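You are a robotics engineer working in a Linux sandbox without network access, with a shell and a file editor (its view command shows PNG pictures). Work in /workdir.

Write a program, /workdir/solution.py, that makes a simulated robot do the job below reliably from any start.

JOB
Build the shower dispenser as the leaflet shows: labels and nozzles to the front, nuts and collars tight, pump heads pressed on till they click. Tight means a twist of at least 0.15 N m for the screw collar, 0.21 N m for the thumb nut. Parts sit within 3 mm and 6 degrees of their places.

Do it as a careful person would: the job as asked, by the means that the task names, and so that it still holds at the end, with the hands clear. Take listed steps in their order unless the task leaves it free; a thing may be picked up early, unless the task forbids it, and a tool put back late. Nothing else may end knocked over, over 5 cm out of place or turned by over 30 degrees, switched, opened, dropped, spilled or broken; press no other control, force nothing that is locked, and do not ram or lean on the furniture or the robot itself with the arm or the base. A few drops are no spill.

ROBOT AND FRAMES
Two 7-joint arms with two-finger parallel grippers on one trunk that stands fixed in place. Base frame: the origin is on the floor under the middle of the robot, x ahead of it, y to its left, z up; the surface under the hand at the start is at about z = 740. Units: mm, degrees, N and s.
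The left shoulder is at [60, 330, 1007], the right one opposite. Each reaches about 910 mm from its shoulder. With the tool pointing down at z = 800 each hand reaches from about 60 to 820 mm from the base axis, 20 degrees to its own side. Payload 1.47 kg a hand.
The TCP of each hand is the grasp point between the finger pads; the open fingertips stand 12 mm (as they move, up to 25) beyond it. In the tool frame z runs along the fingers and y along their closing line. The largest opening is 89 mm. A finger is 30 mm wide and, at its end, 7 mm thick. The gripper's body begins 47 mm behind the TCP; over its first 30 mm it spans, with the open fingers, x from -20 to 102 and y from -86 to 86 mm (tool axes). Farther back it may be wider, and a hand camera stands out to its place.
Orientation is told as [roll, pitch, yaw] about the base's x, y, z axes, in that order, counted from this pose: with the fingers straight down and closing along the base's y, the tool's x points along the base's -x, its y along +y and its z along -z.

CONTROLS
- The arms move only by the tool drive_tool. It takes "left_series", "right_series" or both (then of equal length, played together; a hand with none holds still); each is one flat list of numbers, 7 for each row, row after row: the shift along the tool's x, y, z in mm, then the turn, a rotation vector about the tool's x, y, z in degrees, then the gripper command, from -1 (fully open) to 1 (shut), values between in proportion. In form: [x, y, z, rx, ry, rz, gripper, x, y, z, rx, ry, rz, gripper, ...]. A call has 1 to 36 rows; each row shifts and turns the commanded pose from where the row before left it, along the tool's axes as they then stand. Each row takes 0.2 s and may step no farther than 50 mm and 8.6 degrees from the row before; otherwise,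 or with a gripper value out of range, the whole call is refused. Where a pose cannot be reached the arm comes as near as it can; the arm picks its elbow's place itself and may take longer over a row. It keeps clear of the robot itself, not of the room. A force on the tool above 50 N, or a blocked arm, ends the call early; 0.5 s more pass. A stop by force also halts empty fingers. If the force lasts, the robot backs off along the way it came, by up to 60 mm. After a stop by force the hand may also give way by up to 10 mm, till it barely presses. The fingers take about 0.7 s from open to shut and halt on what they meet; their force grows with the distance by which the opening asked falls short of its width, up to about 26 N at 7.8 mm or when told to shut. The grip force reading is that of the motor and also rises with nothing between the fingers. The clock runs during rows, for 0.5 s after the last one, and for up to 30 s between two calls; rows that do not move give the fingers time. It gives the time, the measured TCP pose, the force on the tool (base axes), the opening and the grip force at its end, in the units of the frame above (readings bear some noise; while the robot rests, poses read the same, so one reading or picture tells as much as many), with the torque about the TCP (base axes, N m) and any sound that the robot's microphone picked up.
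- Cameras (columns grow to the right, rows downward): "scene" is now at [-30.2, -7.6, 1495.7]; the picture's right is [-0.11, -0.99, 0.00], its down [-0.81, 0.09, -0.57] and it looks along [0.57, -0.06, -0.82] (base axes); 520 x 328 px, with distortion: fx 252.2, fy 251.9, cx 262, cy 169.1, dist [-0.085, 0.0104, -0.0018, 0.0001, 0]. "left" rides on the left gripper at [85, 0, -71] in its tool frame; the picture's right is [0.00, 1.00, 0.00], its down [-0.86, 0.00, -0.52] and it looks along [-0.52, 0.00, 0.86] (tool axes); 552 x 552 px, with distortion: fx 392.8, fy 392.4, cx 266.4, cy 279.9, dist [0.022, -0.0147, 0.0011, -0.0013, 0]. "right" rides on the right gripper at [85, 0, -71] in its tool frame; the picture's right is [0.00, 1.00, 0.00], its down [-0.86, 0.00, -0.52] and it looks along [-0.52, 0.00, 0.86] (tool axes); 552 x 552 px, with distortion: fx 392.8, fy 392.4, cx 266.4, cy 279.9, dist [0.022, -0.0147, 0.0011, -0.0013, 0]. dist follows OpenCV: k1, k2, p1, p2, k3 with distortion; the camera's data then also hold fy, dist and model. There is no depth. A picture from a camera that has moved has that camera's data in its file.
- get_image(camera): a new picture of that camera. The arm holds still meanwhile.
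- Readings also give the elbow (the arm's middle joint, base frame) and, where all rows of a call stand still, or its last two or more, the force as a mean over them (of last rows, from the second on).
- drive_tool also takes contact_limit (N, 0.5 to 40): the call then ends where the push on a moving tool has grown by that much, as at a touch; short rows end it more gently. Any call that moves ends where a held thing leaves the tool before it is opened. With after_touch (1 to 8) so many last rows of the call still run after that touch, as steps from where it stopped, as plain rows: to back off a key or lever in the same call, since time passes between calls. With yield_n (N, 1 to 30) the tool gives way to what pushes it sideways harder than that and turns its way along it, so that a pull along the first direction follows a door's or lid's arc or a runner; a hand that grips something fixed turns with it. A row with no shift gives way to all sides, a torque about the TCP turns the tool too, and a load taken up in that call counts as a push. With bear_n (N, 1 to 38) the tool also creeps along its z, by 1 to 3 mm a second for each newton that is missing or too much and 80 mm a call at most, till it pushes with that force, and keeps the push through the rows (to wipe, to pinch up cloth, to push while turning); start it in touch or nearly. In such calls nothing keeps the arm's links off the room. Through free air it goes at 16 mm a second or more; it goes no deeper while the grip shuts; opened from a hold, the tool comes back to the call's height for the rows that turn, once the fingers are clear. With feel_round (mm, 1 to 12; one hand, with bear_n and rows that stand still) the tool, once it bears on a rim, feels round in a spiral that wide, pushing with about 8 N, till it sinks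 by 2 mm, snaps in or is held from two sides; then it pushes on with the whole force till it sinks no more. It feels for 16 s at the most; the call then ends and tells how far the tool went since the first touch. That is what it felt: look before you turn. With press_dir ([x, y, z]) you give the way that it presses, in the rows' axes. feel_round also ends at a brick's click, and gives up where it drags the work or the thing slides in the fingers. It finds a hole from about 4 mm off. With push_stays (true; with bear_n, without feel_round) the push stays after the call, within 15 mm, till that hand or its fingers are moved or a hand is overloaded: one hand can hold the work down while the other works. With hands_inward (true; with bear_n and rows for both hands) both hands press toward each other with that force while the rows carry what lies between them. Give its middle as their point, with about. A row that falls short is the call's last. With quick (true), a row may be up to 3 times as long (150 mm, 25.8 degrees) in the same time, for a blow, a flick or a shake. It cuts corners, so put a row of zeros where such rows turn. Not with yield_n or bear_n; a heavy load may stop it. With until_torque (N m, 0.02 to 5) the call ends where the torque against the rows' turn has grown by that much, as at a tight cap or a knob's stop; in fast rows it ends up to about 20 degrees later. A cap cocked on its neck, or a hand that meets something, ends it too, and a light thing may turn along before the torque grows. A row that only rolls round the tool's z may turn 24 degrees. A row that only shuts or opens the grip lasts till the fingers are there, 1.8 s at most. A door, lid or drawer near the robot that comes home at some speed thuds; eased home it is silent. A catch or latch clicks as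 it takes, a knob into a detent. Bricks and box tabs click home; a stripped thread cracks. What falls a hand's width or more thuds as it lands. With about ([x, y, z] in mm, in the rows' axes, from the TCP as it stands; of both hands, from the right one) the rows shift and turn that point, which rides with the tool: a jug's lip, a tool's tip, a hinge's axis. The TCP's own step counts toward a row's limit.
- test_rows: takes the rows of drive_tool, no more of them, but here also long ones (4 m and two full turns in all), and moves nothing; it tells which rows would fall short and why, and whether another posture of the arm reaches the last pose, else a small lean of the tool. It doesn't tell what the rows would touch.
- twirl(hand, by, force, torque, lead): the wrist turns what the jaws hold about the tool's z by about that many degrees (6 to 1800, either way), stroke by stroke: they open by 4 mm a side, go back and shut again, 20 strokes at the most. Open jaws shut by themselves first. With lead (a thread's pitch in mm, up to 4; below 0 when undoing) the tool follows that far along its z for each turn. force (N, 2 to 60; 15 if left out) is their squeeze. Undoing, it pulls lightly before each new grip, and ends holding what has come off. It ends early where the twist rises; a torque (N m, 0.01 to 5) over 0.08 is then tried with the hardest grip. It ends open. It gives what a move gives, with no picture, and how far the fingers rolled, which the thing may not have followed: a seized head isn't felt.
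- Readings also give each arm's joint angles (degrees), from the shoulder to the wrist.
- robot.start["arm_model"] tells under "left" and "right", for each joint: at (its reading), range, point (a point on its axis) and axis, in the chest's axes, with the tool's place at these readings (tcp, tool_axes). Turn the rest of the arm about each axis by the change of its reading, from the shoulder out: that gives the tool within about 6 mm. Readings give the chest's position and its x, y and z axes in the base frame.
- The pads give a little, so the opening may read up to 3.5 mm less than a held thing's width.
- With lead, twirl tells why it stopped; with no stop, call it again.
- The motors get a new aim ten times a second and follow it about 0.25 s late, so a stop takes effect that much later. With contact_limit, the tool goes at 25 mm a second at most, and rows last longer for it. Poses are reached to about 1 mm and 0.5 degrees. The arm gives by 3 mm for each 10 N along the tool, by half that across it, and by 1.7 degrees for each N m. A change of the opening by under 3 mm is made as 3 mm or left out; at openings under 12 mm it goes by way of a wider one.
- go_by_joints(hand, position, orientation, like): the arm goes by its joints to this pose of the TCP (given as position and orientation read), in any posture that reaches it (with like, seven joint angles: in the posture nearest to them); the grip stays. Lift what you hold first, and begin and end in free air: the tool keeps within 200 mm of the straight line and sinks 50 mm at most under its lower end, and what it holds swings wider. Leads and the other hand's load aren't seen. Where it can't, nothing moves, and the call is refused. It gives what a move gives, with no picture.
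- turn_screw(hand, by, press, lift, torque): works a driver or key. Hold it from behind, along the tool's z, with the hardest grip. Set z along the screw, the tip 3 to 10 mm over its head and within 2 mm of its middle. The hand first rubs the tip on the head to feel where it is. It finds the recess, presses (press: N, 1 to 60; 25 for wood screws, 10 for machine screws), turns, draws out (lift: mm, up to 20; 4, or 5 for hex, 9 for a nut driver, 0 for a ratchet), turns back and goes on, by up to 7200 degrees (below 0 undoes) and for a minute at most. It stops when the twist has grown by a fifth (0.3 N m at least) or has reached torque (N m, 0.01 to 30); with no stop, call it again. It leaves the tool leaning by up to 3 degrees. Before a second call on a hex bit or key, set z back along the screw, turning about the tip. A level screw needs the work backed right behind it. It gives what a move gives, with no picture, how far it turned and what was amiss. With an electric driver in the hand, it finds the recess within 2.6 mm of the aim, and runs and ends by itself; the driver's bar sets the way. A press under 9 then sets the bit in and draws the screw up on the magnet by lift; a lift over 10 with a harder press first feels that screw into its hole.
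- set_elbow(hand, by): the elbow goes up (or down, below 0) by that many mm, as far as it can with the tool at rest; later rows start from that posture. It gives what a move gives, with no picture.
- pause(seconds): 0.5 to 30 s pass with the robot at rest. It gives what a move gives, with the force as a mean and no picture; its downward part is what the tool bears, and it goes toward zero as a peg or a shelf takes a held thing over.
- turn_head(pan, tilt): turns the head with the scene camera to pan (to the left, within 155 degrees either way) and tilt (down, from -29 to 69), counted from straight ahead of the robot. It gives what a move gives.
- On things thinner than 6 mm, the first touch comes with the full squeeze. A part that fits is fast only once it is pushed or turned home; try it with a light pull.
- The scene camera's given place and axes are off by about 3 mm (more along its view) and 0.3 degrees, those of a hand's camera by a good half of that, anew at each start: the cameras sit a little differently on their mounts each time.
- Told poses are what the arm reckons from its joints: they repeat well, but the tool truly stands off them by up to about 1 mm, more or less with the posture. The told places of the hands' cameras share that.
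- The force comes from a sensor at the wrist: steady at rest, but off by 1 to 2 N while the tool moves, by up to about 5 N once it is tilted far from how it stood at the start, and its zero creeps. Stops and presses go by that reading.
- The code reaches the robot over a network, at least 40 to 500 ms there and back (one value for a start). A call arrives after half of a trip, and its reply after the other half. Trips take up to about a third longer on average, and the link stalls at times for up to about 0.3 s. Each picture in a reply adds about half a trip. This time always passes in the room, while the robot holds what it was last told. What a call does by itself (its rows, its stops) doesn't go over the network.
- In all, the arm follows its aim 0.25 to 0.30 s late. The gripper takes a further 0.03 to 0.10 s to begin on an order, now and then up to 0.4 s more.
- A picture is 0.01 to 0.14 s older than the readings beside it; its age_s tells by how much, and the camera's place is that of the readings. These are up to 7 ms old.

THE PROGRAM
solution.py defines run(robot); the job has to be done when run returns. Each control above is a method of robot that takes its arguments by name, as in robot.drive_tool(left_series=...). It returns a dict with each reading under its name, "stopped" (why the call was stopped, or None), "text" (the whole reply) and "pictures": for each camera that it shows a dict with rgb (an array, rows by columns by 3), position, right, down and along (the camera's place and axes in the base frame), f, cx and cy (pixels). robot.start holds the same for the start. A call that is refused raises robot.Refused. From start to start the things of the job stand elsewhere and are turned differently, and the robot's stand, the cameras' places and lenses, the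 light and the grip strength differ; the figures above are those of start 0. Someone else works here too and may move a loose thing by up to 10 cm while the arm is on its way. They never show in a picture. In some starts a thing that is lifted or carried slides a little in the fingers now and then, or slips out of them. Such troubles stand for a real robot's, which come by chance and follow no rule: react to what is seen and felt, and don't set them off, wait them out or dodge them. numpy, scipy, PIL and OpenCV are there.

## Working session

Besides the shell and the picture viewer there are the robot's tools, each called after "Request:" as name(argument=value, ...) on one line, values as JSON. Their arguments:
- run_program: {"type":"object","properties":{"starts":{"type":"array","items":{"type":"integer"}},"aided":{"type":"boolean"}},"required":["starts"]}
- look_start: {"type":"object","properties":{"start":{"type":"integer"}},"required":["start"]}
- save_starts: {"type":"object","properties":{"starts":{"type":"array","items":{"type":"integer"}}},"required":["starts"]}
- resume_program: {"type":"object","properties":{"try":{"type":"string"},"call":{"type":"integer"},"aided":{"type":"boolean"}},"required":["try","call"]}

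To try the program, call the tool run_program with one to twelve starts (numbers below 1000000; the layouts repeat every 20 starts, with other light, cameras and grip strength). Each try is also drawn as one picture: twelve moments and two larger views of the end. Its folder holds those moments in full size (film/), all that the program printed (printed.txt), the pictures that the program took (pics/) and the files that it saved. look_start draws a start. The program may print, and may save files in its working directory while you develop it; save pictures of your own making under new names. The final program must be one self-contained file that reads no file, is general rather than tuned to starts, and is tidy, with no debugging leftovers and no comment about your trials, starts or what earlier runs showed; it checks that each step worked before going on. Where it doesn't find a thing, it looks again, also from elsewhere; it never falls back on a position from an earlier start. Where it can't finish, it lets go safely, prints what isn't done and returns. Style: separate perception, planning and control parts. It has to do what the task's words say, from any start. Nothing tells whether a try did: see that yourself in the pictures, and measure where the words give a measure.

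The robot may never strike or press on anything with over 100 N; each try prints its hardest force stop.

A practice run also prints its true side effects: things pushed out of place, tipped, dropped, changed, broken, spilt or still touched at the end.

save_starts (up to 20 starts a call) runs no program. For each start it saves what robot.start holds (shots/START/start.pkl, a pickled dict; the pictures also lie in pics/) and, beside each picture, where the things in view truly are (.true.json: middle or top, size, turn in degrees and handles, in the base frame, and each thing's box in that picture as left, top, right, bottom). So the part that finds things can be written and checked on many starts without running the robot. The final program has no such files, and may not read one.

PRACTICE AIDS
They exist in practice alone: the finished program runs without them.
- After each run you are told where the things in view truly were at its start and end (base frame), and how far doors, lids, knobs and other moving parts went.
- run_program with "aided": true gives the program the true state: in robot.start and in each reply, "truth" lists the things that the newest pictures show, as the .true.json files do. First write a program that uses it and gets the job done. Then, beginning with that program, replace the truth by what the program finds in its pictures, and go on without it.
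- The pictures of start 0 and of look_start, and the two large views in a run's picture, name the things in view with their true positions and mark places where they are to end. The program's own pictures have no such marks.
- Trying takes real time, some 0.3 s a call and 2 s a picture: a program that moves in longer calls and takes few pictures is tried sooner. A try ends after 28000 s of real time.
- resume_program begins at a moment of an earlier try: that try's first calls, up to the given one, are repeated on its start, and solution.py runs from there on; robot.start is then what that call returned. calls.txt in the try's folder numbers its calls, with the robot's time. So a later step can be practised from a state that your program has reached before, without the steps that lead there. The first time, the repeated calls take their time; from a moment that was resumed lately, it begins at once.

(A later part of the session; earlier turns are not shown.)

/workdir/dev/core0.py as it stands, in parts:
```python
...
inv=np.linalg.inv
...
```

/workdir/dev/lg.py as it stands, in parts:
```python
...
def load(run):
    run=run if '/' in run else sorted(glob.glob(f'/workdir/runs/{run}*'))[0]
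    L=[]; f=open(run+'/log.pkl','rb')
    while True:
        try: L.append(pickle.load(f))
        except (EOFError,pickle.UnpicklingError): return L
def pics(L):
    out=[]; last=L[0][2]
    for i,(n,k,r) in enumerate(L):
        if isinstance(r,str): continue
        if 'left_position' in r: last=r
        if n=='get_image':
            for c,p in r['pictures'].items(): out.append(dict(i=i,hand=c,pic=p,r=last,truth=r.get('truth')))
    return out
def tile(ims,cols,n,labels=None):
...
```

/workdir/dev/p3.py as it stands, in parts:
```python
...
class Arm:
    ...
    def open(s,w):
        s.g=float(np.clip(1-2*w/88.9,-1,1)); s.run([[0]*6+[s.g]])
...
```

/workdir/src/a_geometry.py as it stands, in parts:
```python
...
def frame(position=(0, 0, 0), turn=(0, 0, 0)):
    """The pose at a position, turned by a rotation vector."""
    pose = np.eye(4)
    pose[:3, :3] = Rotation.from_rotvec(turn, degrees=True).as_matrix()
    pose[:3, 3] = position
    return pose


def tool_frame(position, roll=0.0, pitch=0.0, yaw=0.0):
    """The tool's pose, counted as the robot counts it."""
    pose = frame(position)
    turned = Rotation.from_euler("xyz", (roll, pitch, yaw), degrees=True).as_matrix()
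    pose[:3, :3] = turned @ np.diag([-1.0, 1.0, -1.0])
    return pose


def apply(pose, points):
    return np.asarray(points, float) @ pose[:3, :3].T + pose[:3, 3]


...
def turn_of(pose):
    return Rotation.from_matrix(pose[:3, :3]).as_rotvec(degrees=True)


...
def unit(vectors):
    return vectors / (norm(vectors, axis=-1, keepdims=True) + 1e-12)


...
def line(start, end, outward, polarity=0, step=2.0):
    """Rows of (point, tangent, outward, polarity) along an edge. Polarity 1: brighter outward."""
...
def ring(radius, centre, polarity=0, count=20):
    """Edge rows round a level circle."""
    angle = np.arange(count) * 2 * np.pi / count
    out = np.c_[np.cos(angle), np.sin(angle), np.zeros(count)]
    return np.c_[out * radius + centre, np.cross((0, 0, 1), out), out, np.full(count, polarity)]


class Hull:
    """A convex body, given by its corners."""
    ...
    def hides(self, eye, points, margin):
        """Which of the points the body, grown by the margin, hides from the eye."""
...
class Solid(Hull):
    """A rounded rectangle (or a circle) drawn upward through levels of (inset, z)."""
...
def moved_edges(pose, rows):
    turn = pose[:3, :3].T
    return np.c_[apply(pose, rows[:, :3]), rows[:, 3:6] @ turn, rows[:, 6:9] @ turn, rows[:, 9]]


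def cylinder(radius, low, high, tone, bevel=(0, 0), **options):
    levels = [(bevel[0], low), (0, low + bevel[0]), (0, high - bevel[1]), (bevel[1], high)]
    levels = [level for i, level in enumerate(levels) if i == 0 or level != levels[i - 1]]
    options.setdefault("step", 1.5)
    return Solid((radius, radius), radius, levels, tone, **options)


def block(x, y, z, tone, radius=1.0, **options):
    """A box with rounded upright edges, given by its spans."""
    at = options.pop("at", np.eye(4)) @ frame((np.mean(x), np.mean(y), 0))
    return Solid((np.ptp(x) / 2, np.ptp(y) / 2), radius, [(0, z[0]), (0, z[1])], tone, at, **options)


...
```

View /workdir/v/a.png

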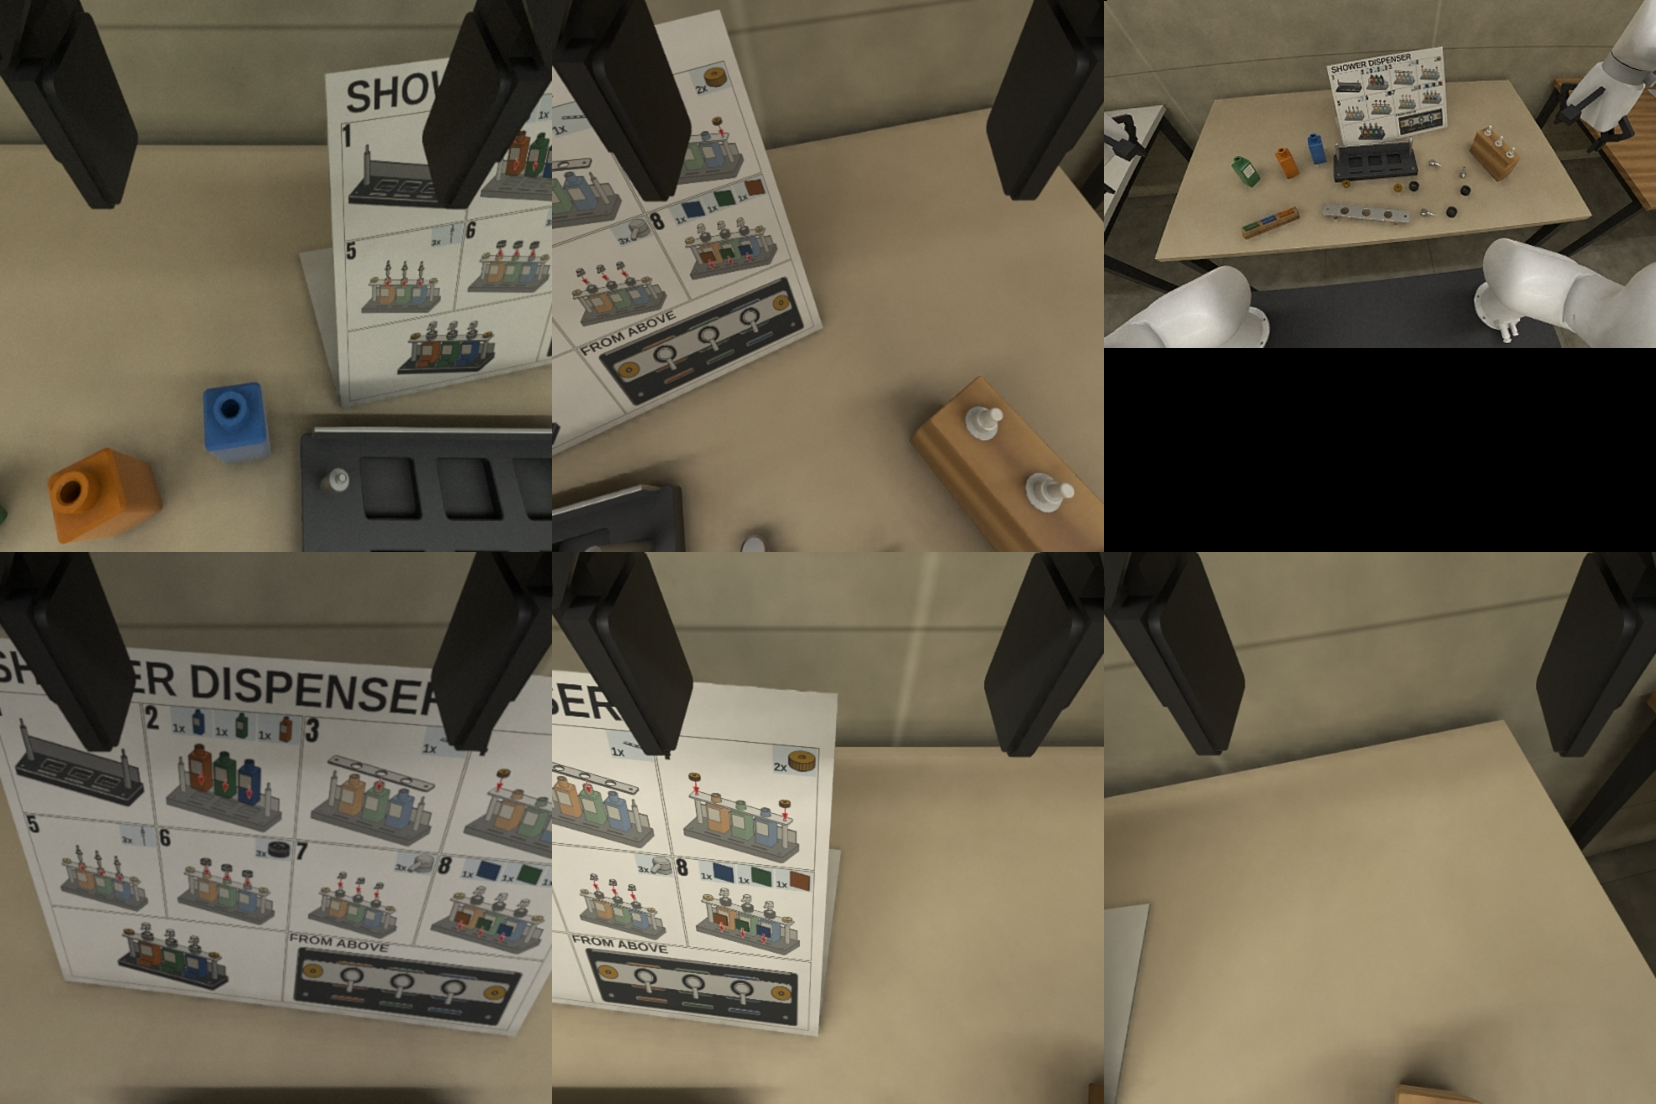

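```bash
cd /workdir; cat > src/b_models.py <<'E'


# ======================================================================================
# Models of the things and of the hand
# ======================================================================================
# A thing's frame has its origin under its middle, z up and -x to its front, as it stands in the
# dispenser. The base's frame has its origin on the table under the middle pocket.

@dataclass
class Kind:
    name: str
    solids: list
    marks: list = field(default_factory=list)  # (edge rows, normal) of holes and labels on faces
    period: float = 360.0                      # it looks the same after this turn; 0: round

    def __post_init__(self):
        self.skin = np.vstack([solid.skin for solid in self.solids])
        self.centre = (self.skin.min(0) + self.skin.max(0)) / 2
        self.radius = norm(self.skin - self.centre, axis=1).max()


@dataclass(eq=False)
class Thing:
    kind: Kind
    pose: np.ndarray

    @property
    def centre(self):
        return apply(self.pose, self.kind.centre)


UP, DOWN, FRONT = (0, 0, 1), (0, 0, -1), (-1, 0, 0)
COLOURS = {"orange": 68.0, "green": 0.0, "blue": -68.0}   # each product's y on the base
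POSTS = (122.0, -122.0)
SLOT_X = -48.0


def base_kind():
    solids = [block((-66, 44), (-145, 145), (0, 22), "dark", 6, step=5),
              block((36, 41), (-135, 135), (22, 68), "other", step=5)]
    edges = []
    for y in POSTS:
        solids += [cylinder(7, 22, 106.5, "other", at=frame((0, y, 0)), step=3),
                   cylinder(3, 106.5, 126, "other", at=frame((0, y, 0)))]
        edges.append(ring(3.9, (-49.5, np.sign(y) * 129, 22.8), -1, 12))
    for y in COLOURS.values():
        edges += [line((-50.5, y - 20, 22), (-50.5, y + 20, 22), (-1, 0, 0), 1, 3),
                  line((-45.5, y - 20, 21.3), (-45.5, y + 20, 21.3), (1, 0, 0), 1, 3)]
        for side in (-1, 1):
            edges += [line((-49.5, y + side * 21.75, 22), (-46.5, y + side * 21.75, 22), (0, side, 0), 1, 1),
                      line((-18, y + side * 23.8, 21.5), (18, y + side * 23.8, 21.5), (0, side, 0), 1, 4)]
    return Kind("base", solids, [(np.vstack(edges), UP)])


def bottle_kind(colour):
    body = Solid((23, 23), 4, [(1, 0), (0, 1), (0, 96.5), (3.5, 100)], colour, step=3)
    neck = cylinder(12, 100, 122, colour, (0, 0.7), step=2)
    return Kind(colour + " bottle", [body, neck], [(ring(6.6, (0, 0, 122), 1), UP)], 90)


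def bar_kind():
    holes = [ring(13.5, (0, y, 5), 0, 28) for y in COLOURS.values()] + [ring(3.8, (0, y, 5), 0, 12) for y in POSTS]
    return Kind("locking bar", [block((-20, 20), (-137, 137), (0, 5), "pale", 5, step=4)],
                [(np.vstack(holes), UP)], 180)


def head_kind():
    nozzle = frame((0, 0, 13.5), (0, -90, 0))
    spout = nozzle @ frame((0, 0, 27), (0, -40, 0))
    solids = [cylinder(10.9, 0, 19, "pale", (0.5, 1.7), creases=(3,)),
              cylinder(3.3, 11, 28, "pale", at=nozzle), cylinder(3.0, 0, 7, "pale", at=spout)]
    return Kind("pump head", solids, [(ring(4.2, (0, 0, 0), 1, 12), DOWN)])


def leaflet_kind(width=420, length=297, lean=22):
    board = block((0, 3), (-width / 2, width / 2), (0, length), "other", at=frame(turn=(0, lean, 0)), step=8)
    return Kind("leaflet", [board, block((8, 190), (-width / 2, width / 2), (0, 3), "other", step=14)])


BASE, BAR, HEAD, LEAFLET = base_kind(), bar_kind(), head_kind(), leaflet_kind()
BOTTLES = {colour: bottle_kind(colour) for colour in COLOURS}
TAGS = {colour: Kind(colour + " tag", [block((-2, 2), (-21, 21), (0, 40), colour, 0.4, step=2)])
        for colour in COLOURS}
NUT = Kind("thumb nut", [cylinder(13.8, 4, 14, "brass", (0.3, 0.3)), cylinder(7, 0, 4, "brass")],
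           [(ring(3.3, (0, 0, 14), 1, 12), UP)], 0)
COLLAR = Kind("screw collar", [cylinder(16.3, 0, 16, "dark", (0.3, 0.7))], [(ring(7.6, (0, 0, 16)), UP)], 0)
INSERT = Kind("pump insert", [cylinder(11.5, 92, 94, "pale"), cylinder(7, 94, 108, "pale", (0, 1)),
                              cylinder(4, 108, 128, "pale", (0, 0.7)), cylinder(6, 62, 92, "pale"),
                              cylinder(2.5, 0, 62, "pale")], period=0)
STAND = Kind("stand of the inserts", [block((-27, 27), (-78.5, 78.5), (0, 103), "wood", 2, step=5)], period=180)
RACK = Kind("rack of the tags", [block((-18, 18), (-87, 87), (0, 20), "wood", 2, step=4)], period=180)
REST = Kind("rest of the bar", [block((-28, 28), (y - 6, y + 6), (0, 12), "wood", step=3) for y in (-100, 100)]
            + [block((-7, 7), (-94, 94), (0, 5), "wood", step=3)], period=180)

CAMERA_MOUNT = np.array([[0, -0.856357, -0.516384, 85], [1, 0, 0, 0], [0, -0.516384, 0.856357, -70], [0, 0, 0, 1]])
WIDEST = 88.9


def tip_reach(opening):
    """How far the fingertips stand beyond the TCP: they swing on links."""
    return np.sqrt(55 ** 2 - (35.465 - (WIDEST - opening) / 2) ** 2) - 30.14


def finger_hulls(opening):
    """The pads and links of both fingers, in the tool's frame."""
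    tip, y = tip_reach(opening), opening / 2
    knuckle_y = np.interp(opening, (0, 26, 44, 89), (53, 66, 73, 88))
    knuckle_z = -np.interp(opening, (0, 26, 44, 89), (37, 43, 48, 67))
    link = [(y + 1, tip - 38), (y + 14, tip - 30), (y + 22, tip - 38), (knuckle_y, knuckle_z),
            (knuckle_y - 8, knuckle_z - 14), (8, -50), (40, -80)]
    hulls = []
    for side in (1, -1):
        hulls += [box((-15, 15), (side * y, side * (y + 7.4)), (tip - 10, tip)),
                  box((-15, 15), (side * y, side * (y + 13)), (tip - 39, tip - 9)),
                  Hull([(x, side * ly, lz) for x in (-11, 11) for ly, lz in link])]
    return hulls


BODY_HULLS = [Hull([(x, y, z) for y in (-54, 54) for x, z in
                    ((-22, -46), (32, -46), (-38, -90), (38, -90), (-42, -160), (42, -160))]),
              box((-58, -30), (-18, 18), (-120, -80)),
              box((70, 113), (-18, 18), (-100, -62)),
              box((30, 113), (-14, 14), (-165, -95)),
              box((-50, 50), (-50, 50), (-300, -160))]


def finger_edges():
    """The outline of the fully open fingers, as the hand's camera sees it."""
    y, tip = WIDEST / 2, 11.9
    rows = np.vstack([line((-14.6, y, -14), (-14.6, y, 8), (-1, 0, 0), 1, 1),
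                      line((-10, y, tip), (10, y, tip), (0, 0, 1), 1, 1),
                      line((15, y + 3, tip), (15, y + 6, tip), (0, 0, 1), 1, 0.5),
                      line((15.42, y + 7.34, 1), (15.42, y + 7.34, 9), (0, 1, 0), 1, 1),
                      line((15.42, y + 8.19, -16), (15.42, y + 8.19, -6), (0, 1, 0), 1, 1)])
    return np.vstack([rows, rows * [1, -1, 1, 1, -1, 1, 1, -1, 1, 1]])
E
cat > src/c_perception.py <<'E'


# ======================================================================================
# Perception
# ======================================================================================

class View:
    """One picture, its camera's pose, and what of the robot's own hand is in the way."""

    def __init__(self, picture, pose=None, opening=None):
        if pose is None:
            pose = frame(picture["position"])
            axes = np.array([picture["right"], picture["down"], picture["along"]]).T
            pose[:3, :3] = Rotation.from_matrix(axes).as_matrix()
        self.pose, self.eye = pose, pose[:3, 3]
        self.focal = np.array([picture["f"], picture.get("fy", picture["f"])])
        self.middle = np.array([picture["cx"], picture["cy"]])
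        self.dist = np.array(picture.get("dist", np.zeros(5)), float)
        self.rgb = np.asarray(picture["rgb"])[..., :3]
        self.smooth = cv2.GaussianBlur(self.rgb.astype(np.float32), (0, 0), 0.7)
        self.soft = np.sqrt(self.smooth + 8) * 20
        self.open = np.zeros(self.rgb.shape[:2], np.uint8)
        self.open[3:-3, 3:-3] = 1

    def mask_fingers(self, tool, opening):
        for hull in finger_hulls(opening):
            pixels = self.project(apply(tool, hull.corners)).astype(np.int32)
            cv2.fillConvexPoly(self.open, cv2.convexHull(pixels), 0)
        self.open = cv2.erode(self.open, np.ones((5, 5), np.uint8))

    def project(self, points):
        local = (np.asarray(points) - self.eye) @ self.pose[:3, :3]
        depth = np.maximum(local[..., 2], 1.0)
        x, y = local[..., 0] / depth, local[..., 1] / depth
        k1, k2, p1, p2, k3 = self.dist
        r2 = np.minimum(x * x + y * y, 2.0)
        gain = 1 + r2 * (k1 + r2 * (k2 + r2 * k3))
        near = (x * x + y * y < 2.0)
        bent = [x * gain + near * (2 * p1 * x * y + p2 * (r2 + 2 * x * x)),
                y * gain + near * (p1 * (r2 + 2 * y * y) + 2 * p2 * x * y)]
        return np.clip(np.stack(bent, -1) * self.focal + self.middle, -1e4, 1e4)

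    def sample(self, image, pixels, how=cv2.INTER_LINEAR):
        pixels = pixels.astype(np.float32)
        if pixels.ndim == 3:
            return cv2.remap(image, pixels, None, how)
        return cv2.remap(image, pixels[:, None], None, how)[:, 0] if len(pixels) else image[:0, 0]

    def shows(self, points, others=()):
        """Which points are in the picture and hidden by none of the other things."""
        seen = self.sample(self.open, self.project(points), cv2.INTER_NEAREST) > 0
        if not seen.any():
            return seen
        middle = points.mean(0)
        spread, way = norm(points - middle, axis=1).max(), middle - self.eye
        for other in others:
            nearest = self.eye + way * np.clip((other.centre - self.eye) @ way / (way @ way), 0, 1)
            if norm(other.centre - nearest) < other.kind.radius + spread:
                back = inv(other.pose)
                eye, local = apply(back, self.eye), apply(back, points + 3 * unit(self.eye - points))
                for solid in other.kind.solids:
                    seen &= ~solid.hides(eye, local, 0.8)
        return seen


def visible_edges(thing, view, others):
    """The edge rows of a thing, in its own frame, that the view should show."""
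    eye, solids = apply(inv(thing.pose), view.eye), thing.kind.solids
    groups = [(solid.edges(eye), solid) for solid in solids]
    groups += [(rows[unit(eye - rows[:, :3]) @ normal > 0.25], None) for rows, normal in thing.kind.marks]
    kept = []
    for rows, owner in groups:
        points = rows[:, :3] + (0 if owner else 3) * unit(eye - rows[:, :3])
        for solid in solids:
            if solid is not owner:
                seen = ~solid.hides(eye, points, 0.1)
                rows, points = rows[seen], points[seen]
        kept.append(rows)
    rows = np.vstack(kept)
    return rows[view.shows(apply(thing.pose, rows[:, :3]), others)] if len(rows) else rows


def find_edges(view, rows, reach):
    """Looks across each edge row for the picture's edge. Gives pixels, normals and strengths."""
    pixels = view.project(rows[:, :3])
    along = unit(view.project(rows[:, :3] + 0.2 * rows[:, 3:6]) - pixels)
    across = np.c_[along[:, 1], -along[:, 0]]
    outward = view.project(rows[:, :3] + 0.2 * rows[:, 6:9]) - pixels
    across *= np.where((across * outward).sum(1) < 0, -1, 1)[:, None]
    steps = np.arange(-reach - 1, reach + 1.01, 0.5)
    path = pixels[:, None] + steps[None, :, None] * across[:, None]
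    profile = sum(view.sample(view.smooth, path + k * along[:, None], cv2.INTER_CUBIC) for k in (-1, 0, 1)) / 3
    change, steps = profile[:, 2:] - profile[:, :-2], steps[1:-1]
    slope = np.where(rows[:, 9:] == 0, norm(change, axis=2) / 1.7, change.mean(2) * rows[:, 9:])
    is_peak = (slope[:, 1:-1] >= slope[:, :-2]) & (slope[:, 1:-1] > slope[:, 2:])
    merit = np.where(is_peak, slope[:, 1:-1] * np.exp(-0.5 * (steps[1:-1] / reach) ** 2), 0)
    best, each = merit.argmax(1) + 1, np.arange(len(rows))
    before, peak, after = (slope[each, best + k] for k in (-1, 0, 1))
    offset = steps[best] + 0.25 * (before - after) / np.minimum(before - 2 * peak + after, -1e-6)
    found = merit.max(1) > 0.8
    return pixels + np.where(found, offset, 0)[:, None] * across, across, np.where(found, peak, 0)


@dataclass
class Fit:
    pose: np.ndarray
    support: float      # the share of the expected edges that the pictures show
    count: int          # how many edge points were looked for


def fit_pose(pose, views, edges_in, spread, reaches, pivot=(0, 0, 0), axes=None):
    """Shifts and turns a pose, within the spread, till its edges lie on those in the pictures.

    edges_in(pose, view) gives the edge rows. The spread is (x, y, z, rx, ry, rz), along the axes given.
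    """
    spread = np.array(spread, float)
    free = np.flatnonzero(spread > 0)
    about = frame(apply(pose, pivot))
    about[:3, :3] = np.eye(3) if axes is None else axes[:3, :3]
    local = inv(about) @ pose

    def posed(values):
        change = np.zeros(6)
        change[free] = values
        return about @ frame(change[:3], change[3:]) @ local

    values, prior = np.zeros(len(free)), np.diag(spread[free] ** -2.0)
    for reach in reaches:
        here = posed(values)
        seen = [(view, edges_in(here, view)) for view in views]
        seen = [(view, rows, *find_edges(view, moved_edges(here, rows), reach)) for view, rows in seen if len(rows)]
        if not seen:
            return Fit(here, 0.0, 0)

        def misses(trial):
            return np.concatenate([((view.project(apply(trial, rows[:, :3])) - pixels) * across).sum(1)
                                   for view, rows, pixels, across, _ in seen])

        miss, strength = misses(here), np.concatenate([item[4] for item in seen])
        slopes = np.stack([(misses(posed(values + 0.01 * e)) - miss) / 0.01 for e in np.eye(len(free))], 1)
        step = np.zeros(len(free))
        for share in (0.6, 0.4, 0.3, 0.2, 0.2):
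            weight = np.minimum(strength / 5, 1) / (1 + ((miss + slopes @ step) / (reach * share)) ** 2) ** 2
            step = -np.linalg.solve((slopes.T * weight) @ slopes + prior, (slopes.T * weight) @ miss + prior @ values)
        values, miss = values + step, miss + slopes @ step
    return Fit(posed(values), float(np.mean((np.abs(miss) < 1.0) & (strength > 2))), len(miss))


def fit_thing(thing, views, others, spread, reaches=(8, 5, 3, 2, 2), axes=None):
    others = [other for other in others if other is not thing]
    views = [view for view in views if view.shows(apply(thing.pose, thing.kind.skin[::11])).any()]
    return fit_pose(thing.pose, views, lambda pose, view: visible_edges(Thing(thing.kind, pose), view, others),
                    spread, reaches, thing.kind.centre, axes)


def camera_mount(picture):
    """Where a hand's camera really sits on its tool, from the open fingers in its picture."""
    rows = finger_edges()
    fit = fit_pose(np.eye(4), [View(picture, CAMERA_MOUNT)], lambda pose, view: rows,
                   (2, 2, 2, 0.15, 0.15, 0.15), (20, 20, 10, 5, 3, 2))
    return inv(fit.pose) @ CAMERA_MOUNT
E
cat > dev/h.py <<'E'
import sys,glob,pickle,time,os; sys.path.insert(0,'/workdir/dev')
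from lg import load,pics,tile,bgr
exec(''.join(open(f).read() for f in sorted(glob.glob('/workdir/src/[a-z]_*.py'))))
np.set_printoptions(suppress=True,precision=2,linewidth=170)
def tool_of(r,h): return tool_frame(r[h+'_position'],*r[h+'_orientation'])
def hand_view(pic,tool,mount,w):
    v=View(pic,tool@mount); v.mask_fingers(tool,w); v.tool=tool; v.w=w; return v
_S=None
def survey(s):
    global _S
    _S=_S or pickle.load(open('/workdir/dev/set.pkl','rb')); d=_S[s]
    M={h:camera_mount(d['start']['pictures'][h]) for h in SIDE}
    V=[View(p['pic']) if p['hand']=='scene' else hand_view(p['pic'],tool_of(p['r'],p['hand']),M[p['hand']],p['r'][p['hand']+'_gripper_width']) for p in d['pics']]
    for v,p in zip(V,d['pics']): v.camera=p['hand']
    return V,truth_things(d['truth'])
def truth_things(tr):
    out=[]; C={'shampoo':'orange','conditioner':'green','body':'blue'}
    for t in tr:
        n=t['name']; c=C.get(n.split()[0]); x,y,z=t['centre']; yaw=t['yaw']+90
        k=BOTTLES[c] if 'bottle' in n else TAGS[c] if n.endswith(' tag') else {'locking bar':BAR,'thumb nut':NUT,'screw collar':COLLAR,'pump head':HEAD,'pump insert':INSERT}.get(n)
        if k is None: continue
        T=frame((x,y,t['foot_top_z'][0]),(0,0,yaw))
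        if k is HEAD: T=T@frame((10.5,0,0))
        if k is BAR: T[2,3]=t['centre'][2]-2.2
        th=Thing(k,T); th.t=t; out.append(th)
    return out
def oldviews(run):
    return [hand_view(l['pic'],l['tool'],l['mount'],l['w']) for l in pickle.load(open(glob.glob(f'/workdir/runs/{run}*')[0]+'/views.pkl','rb'))]
def draw(view,things,others=(),scale=3,box=None,gain=1.4,mask=False,centre=None,flip=True):
    im=(255*(view.rgb[...,::-1]/255.)**(1/gain)).astype(np.uint8)
    if mask: im=np.where(view.open[...,None]>0,im,(im//2+np.array([90,0,0],np.uint8)))
    im=cv2.resize(im,None,fx=scale,fy=scale,interpolation=cv2.INTER_CUBIC)
    for t in things:
        E=visible_edges(t,view,[o for o in list(others)+list(things) if o is not t])
        for p in (view.project(apply(t.pose,E[:,:3]))+0.5)*scale-0.5: cv2.circle(im,(int(p[0]*16),int(p[1]*16)),14,(0,0,255),-1,cv2.LINE_AA,4)
    if box:
        c=(view.project(things[0].centre if centre is None else centre)+.5)*scale; im=cv2.getRectSubPix(im,(box,box),(float(c[0]),float(c[1])))
    return im[::-1,::-1].copy() if flip else im
def show(ims,cols,n=None,labels=None): cv2.imwrite('/workdir/v/a.png',tile(ims,cols,n or ims[0].shape[1],labels))
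def pz(T): return np.r_[T[:3,3],turn_of(T)]
E
cat > dev/t.py <<'E'
exec(open('/workdir/dev/h.py').read())
V,T=survey(0)
base=Thing(BASE,frame((571,-50,740))); leaf=Thing(LEAFLET,frame((690,-153,740),(0,0,10.4)))
stand=Thing(STAND,frame((531,-463,740),(0,0,22+90))); rack=Thing(RACK,frame((367,293,740),(0,0,20))); rest=Thing(REST,frame((369,-5,740),(0,0,-12)))
T+=[base,leaf,stand,rack,rest]
for t in (base,stand,rack):
    f=fit_thing(t,V[1:],T,(5,5,0,0,0,3)); t.pose=f.pose; print(t.kind.name,pz(f.pose),f.support,f.count)
show([draw(V[i],T,scale=1.7,mask=True) for i in (6,10,8,11)],2)
E
time python3 dev/t.py
```

```text
base [569.81 -50.45 740.     0.     0.     0.01] 0.608725523874957 2911
stand of the inserts [ 530.57 -461.86  740.      0.      0.    111.64] 0.6761363636363636 352
rack of the tags [365.39 291.4  740.     0.     0.    19.43] 0.7871720116618076 343
real	0m1.033s
user	0m1.048s
sys	0m0.176s
```

View /workdir/v/a.png

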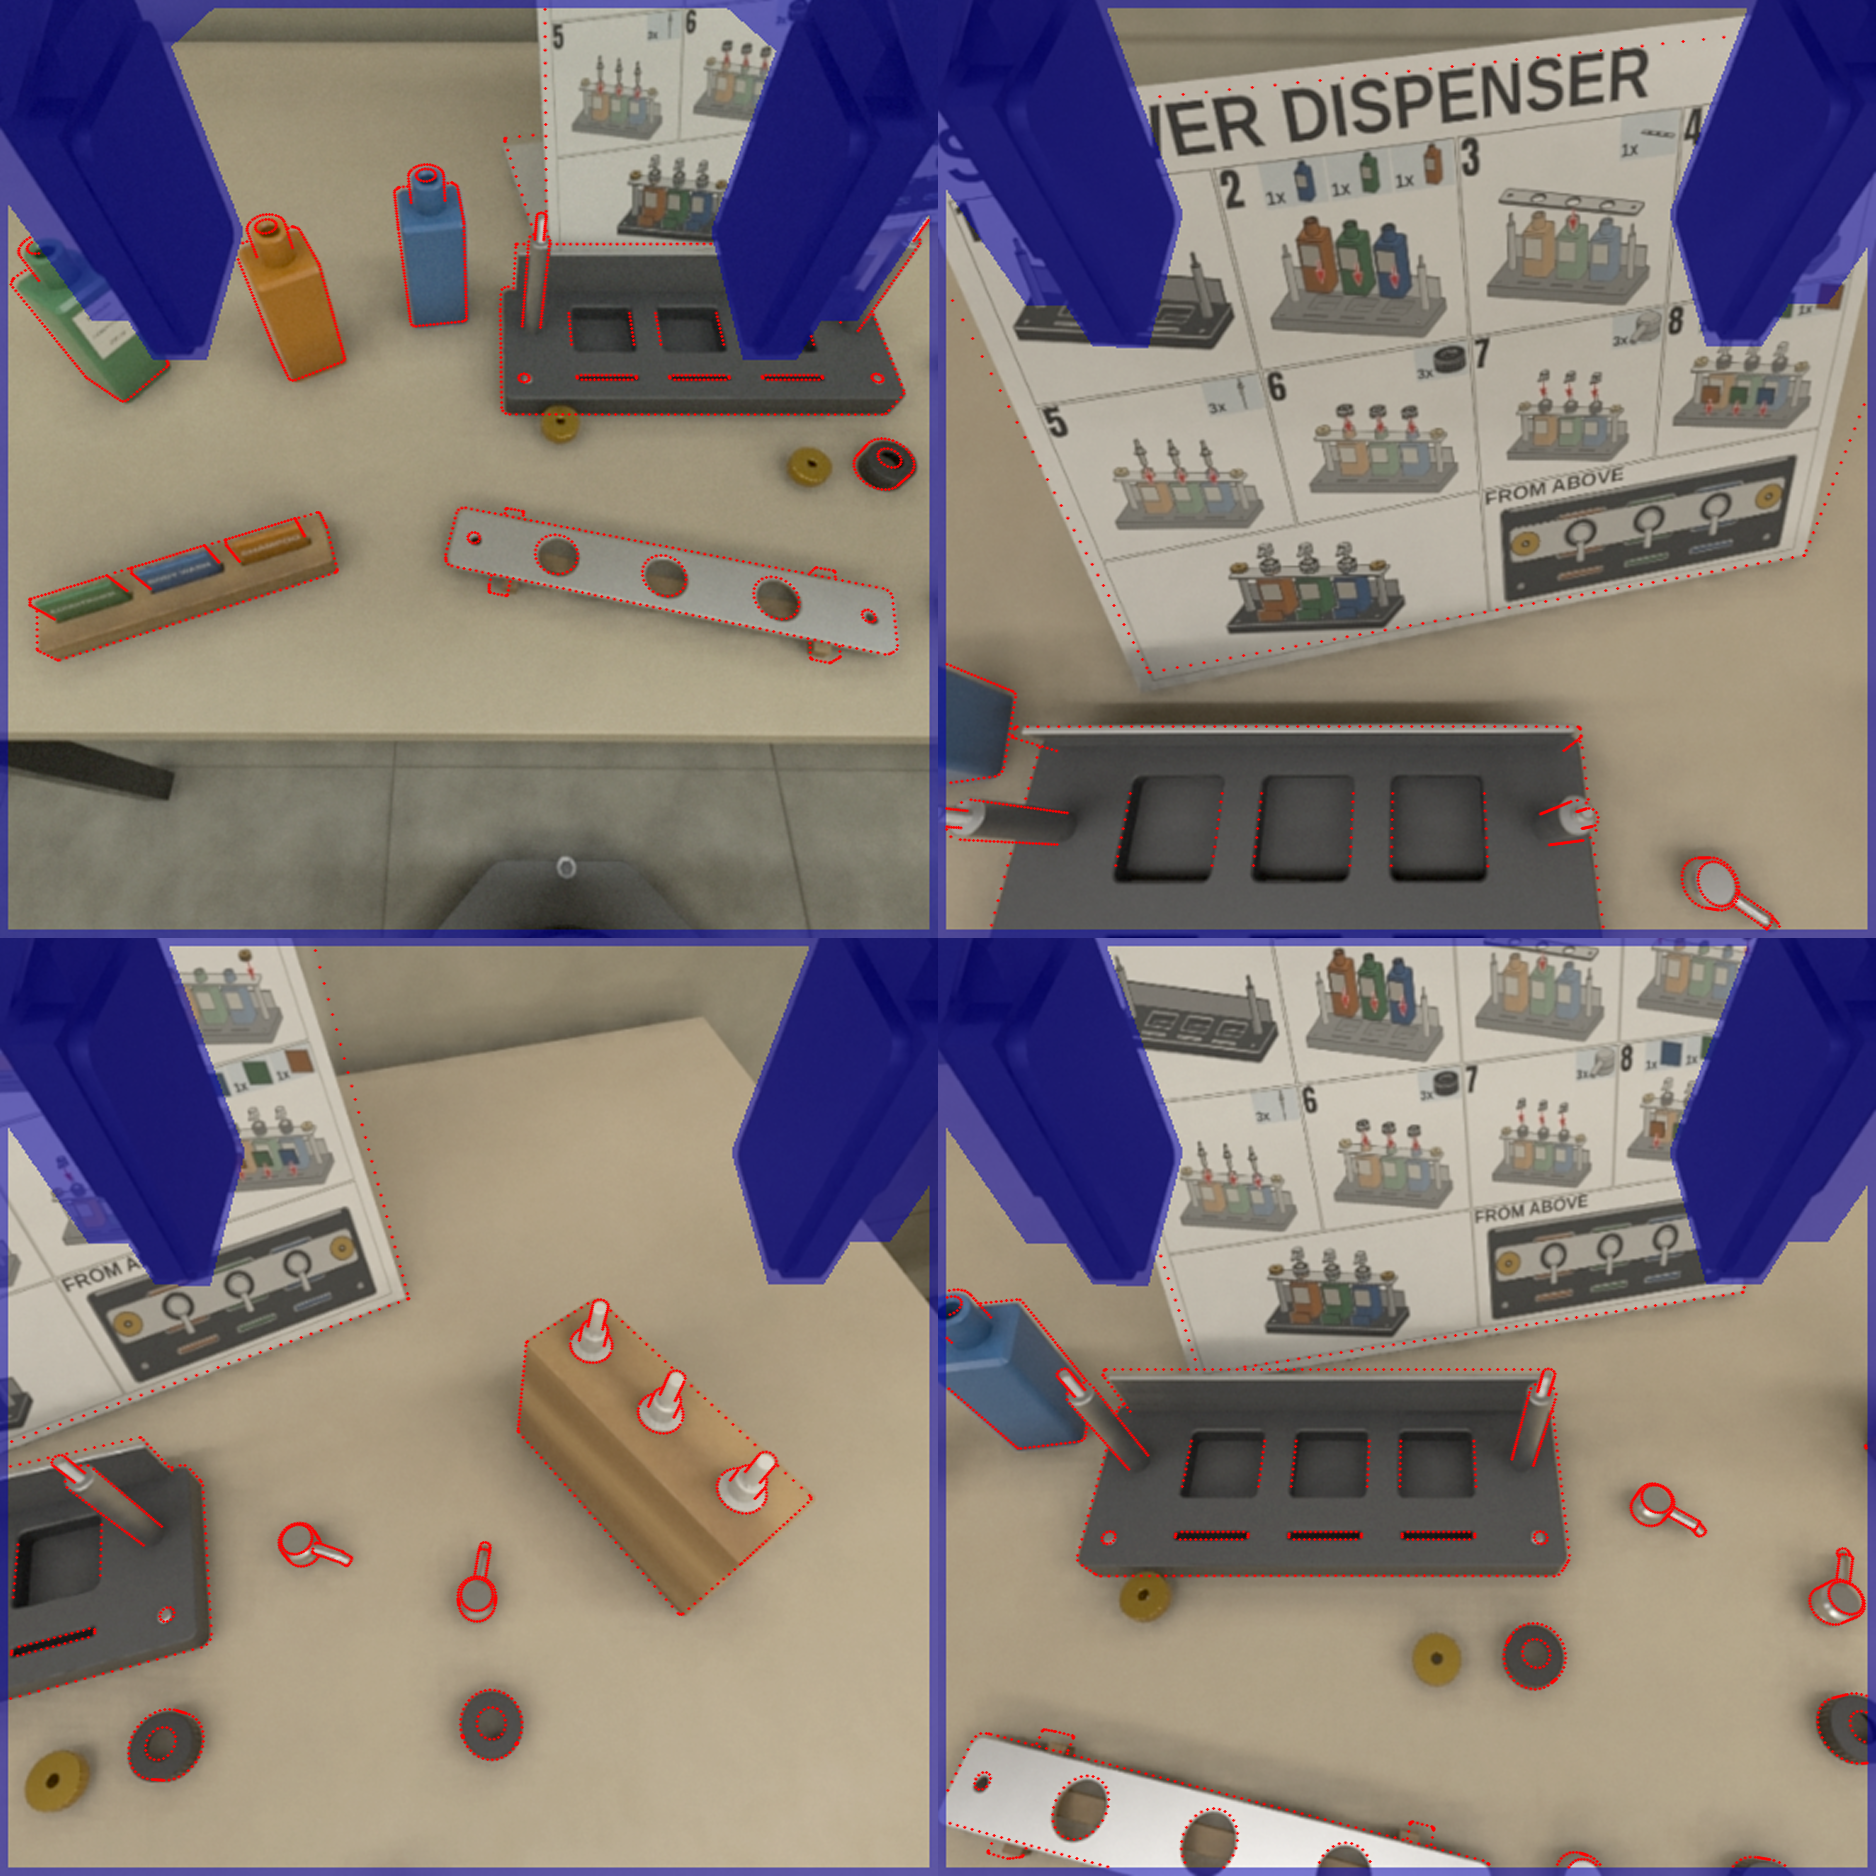

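```bash
cd /workdir; cat >> dev/h.py <<'E'
def calib(make,p0,cases,steps,spread,rounds=4,reach=3,sig=0.6,verbose=True):
    """cases: list of [pose, views, others]"""
    p=np.array(p0,float); steps=np.array(steps,float)
    def cost(k):
        tot=0;n=0
        for pose,views,others in cases:
            for v in views:
                E=visible_edges(Thing(k,pose),v,others)
                if not len(E): continue
                E=moved_edges(pose,E); px,ac,st=find_edges(v,E,reach); m=((v.project(E[:,:3])-px)*ac).sum(1)
                tot+=(np.minimum(st/5,1)*(np.exp(-.5*(m/sig)**2)+.3*np.exp(-.5*(m/(4*sig))**2))).sum(); n+=len(m)
        return tot/n
    for r in range(rounds):
        k=make(*p)
        for c in cases: c[0]=fit_thing(Thing(k,c[0]),c[1],c[2],spread,(max(reach,3),2,2)).pose
        best=cost(k)
        for i in np.flatnonzero(steps):
            for sgn in (1,-1):
                moved=False
                for _ in range(8):
                    q=p.copy(); q[i]+=sgn*steps[i]; c=cost(make(*q))
                    if c<=best: break
                    p,best,moved=q,c,True
                if moved: break
        if verbose: print(r,round(best,3),p)
        if r%2: steps/=2
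    return p
E
cat > dev/t.py <<'E'
exec(open('/workdir/dev/h.py').read())
V,T=survey(0)
base=Thing(BASE,frame((570.5,-50.3,740))); leaf=Thing(LEAFLET,frame((686,-153,740),(0,0,10.4)))
stand=Thing(STAND,frame((531,-463,740),(0,0,22+90))); rack=Thing(RACK,frame((367,293,740),(0,0,20))); rest=Thing(REST,frame((369,-5,740),(0,0,-12)))
T+=[base,leaf,stand,rack,rest]
oth=lambda t:[o for o in T if o is not t]
def mk(w,l,lean,foot,z,f0):
    return Kind("leaflet",[block((0,3),(-w/2,w/2),(z,l),"other",at=frame(turn=(0,lean,0)),step=10),block((f0,foot),(-w/2,w/2),(0,3),"other",step=14)])
c=[[leaf.pose,V,oth(leaf)]]
p=calib(mk,[420,300,24,190,0,0],c,[4,4,1,4,2,2],(5,5,0,0,0,2),6,reach=10,sig=1.2); print(pz(c[0][0]))
leaf.kind=mk(*p); leaf.pose=c[0][0]
def mk(x0,x1,hw,w0,w1,ww,wz,r):
    return Kind('b',[block((x0,x1),(-hw,hw),(0,22),"dark",r,step=5),block((w0,w1),(-ww,ww),(22,wz),"other",step=5)]+BASE.solids[2:],BASE.marks)
c=[[base.pose,V[1:],oth(base)]]; p=calib(mk,[-66,44,145,36,41,135,66,6],c,[1,1,1,1,1,1,1,1],(3,3,1,0,0,2),6,reach=4); print(pz(c[0][0])); base.kind=mk(*p); base.pose=c[0][0]
def mk(a,b,h): return Kind('s',[block((-a,a),(-b,b),(0,h),'wood',2,step=5)])
for t,p in ((stand,[27,78.5,103]),(rack,[18,87,20])):
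    c=[[t.pose,V[1:],oth(t)]]; p=calib(mk,p,c,[1,1,1],(3,3,0,0,0,2)); print(pz(c[0][0]))
def mk(a,y0,b,h,sa,sh): return Kind('r',[block((-a,a),(y-b,y+b),(0,h),"wood",step=3) for y in (-y0,y0)]+[block((-sa,sa),(-y0+b,y0-b),(0,sh),"wood",step=3)])
L=load('012') if 0 else None
c=[[rest.pose,oldviews('012')[:2],[]]]; p=calib(mk,[28,100,6,12,7,5],c,[1,1,1,1,1,1],(3,3,0,0,0,2),6,reach=6); print(pz(c[0][0]))
show([draw(V[i],[leaf,base],T,scale=1.2) for i in (4,10,8,11,9)]+[draw(c[0][1][1],[Thing(mk(*p),c[0][0])],scale=1.2)],3)
E
time python3 dev/t.py
```

```text
0 0.767 [420. 300.  27. 182.   0.   0.]
1 0.804 [416. 300.  28. 182.   0.   0.]
2 0.869 [418. 300.  29. 184.   0.   0.]
3 0.882 [418.  300.   29.5 184.    0.    0. ]
4 0.89 [418.  300.   29.5 184.    0.    0. ]
5 0.891 [418.   299.    29.75 184.     0.     0.  ]
[ 692.81 -153.3   740.      0.      0.     12.47]
0 0.751 [-66.  41. 144.  39.  42. 133.  68.   5.]
1 0.761 [-66.  42. 144.  40.  42. 133.  68.   5.]
2 0.762 [-66.   42.  144.   40.   42.  133.5  68.    5. ]
3 0.761 [-66.   42.  144.   40.   42.  133.5  68.    5. ]
4 0.761 [-66.25  42.   144.    40.    42.   133.25  67.75   5.  ]
5 0.765 [-66.25  42.25 144.    40.    41.75 133.25  68.5    5.  ]
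[569.5  -50.5  740.77   0.     0.     0.08]
0 1.011 [ 27.   79.5 104. ]
1 1.055 [ 27.   79.5 104. ]
2 1.063 [ 27.   79.5 104.5]
3 1.053 [ 27.   79.5 104.5]
[ 529.69 -462.17  740.      0.      0.    111.74]
0 0.923 [18. 87. 19.]
1 0.925 [18. 87. 19.]
2 0.925 [18. 87. 19.]
3 0.924 [18. 87. 19.]
[365.4  291.27 740.     0.     0.    19.49]
0 0.606 [27. 99.  5. 11.  7.  6.]
1 0.65 [27. 99.  5. 11.  7.  6.]
2 0.651 [27.  99.   5.  11.   7.   6.5]
3 0.649 [27.  99.   5.  11.5  7.   6.5]
4 0.652 [27.   99.    5.   11.75  7.    6.5 ]
5 0.653 [27.   99.    5.   11.75  7.    6.  ]
[370.79  -4.16 740.     0.     0.   -11.7 ]
real	0m12.755s
user	0m12.750s
sys	0m0.204s
```

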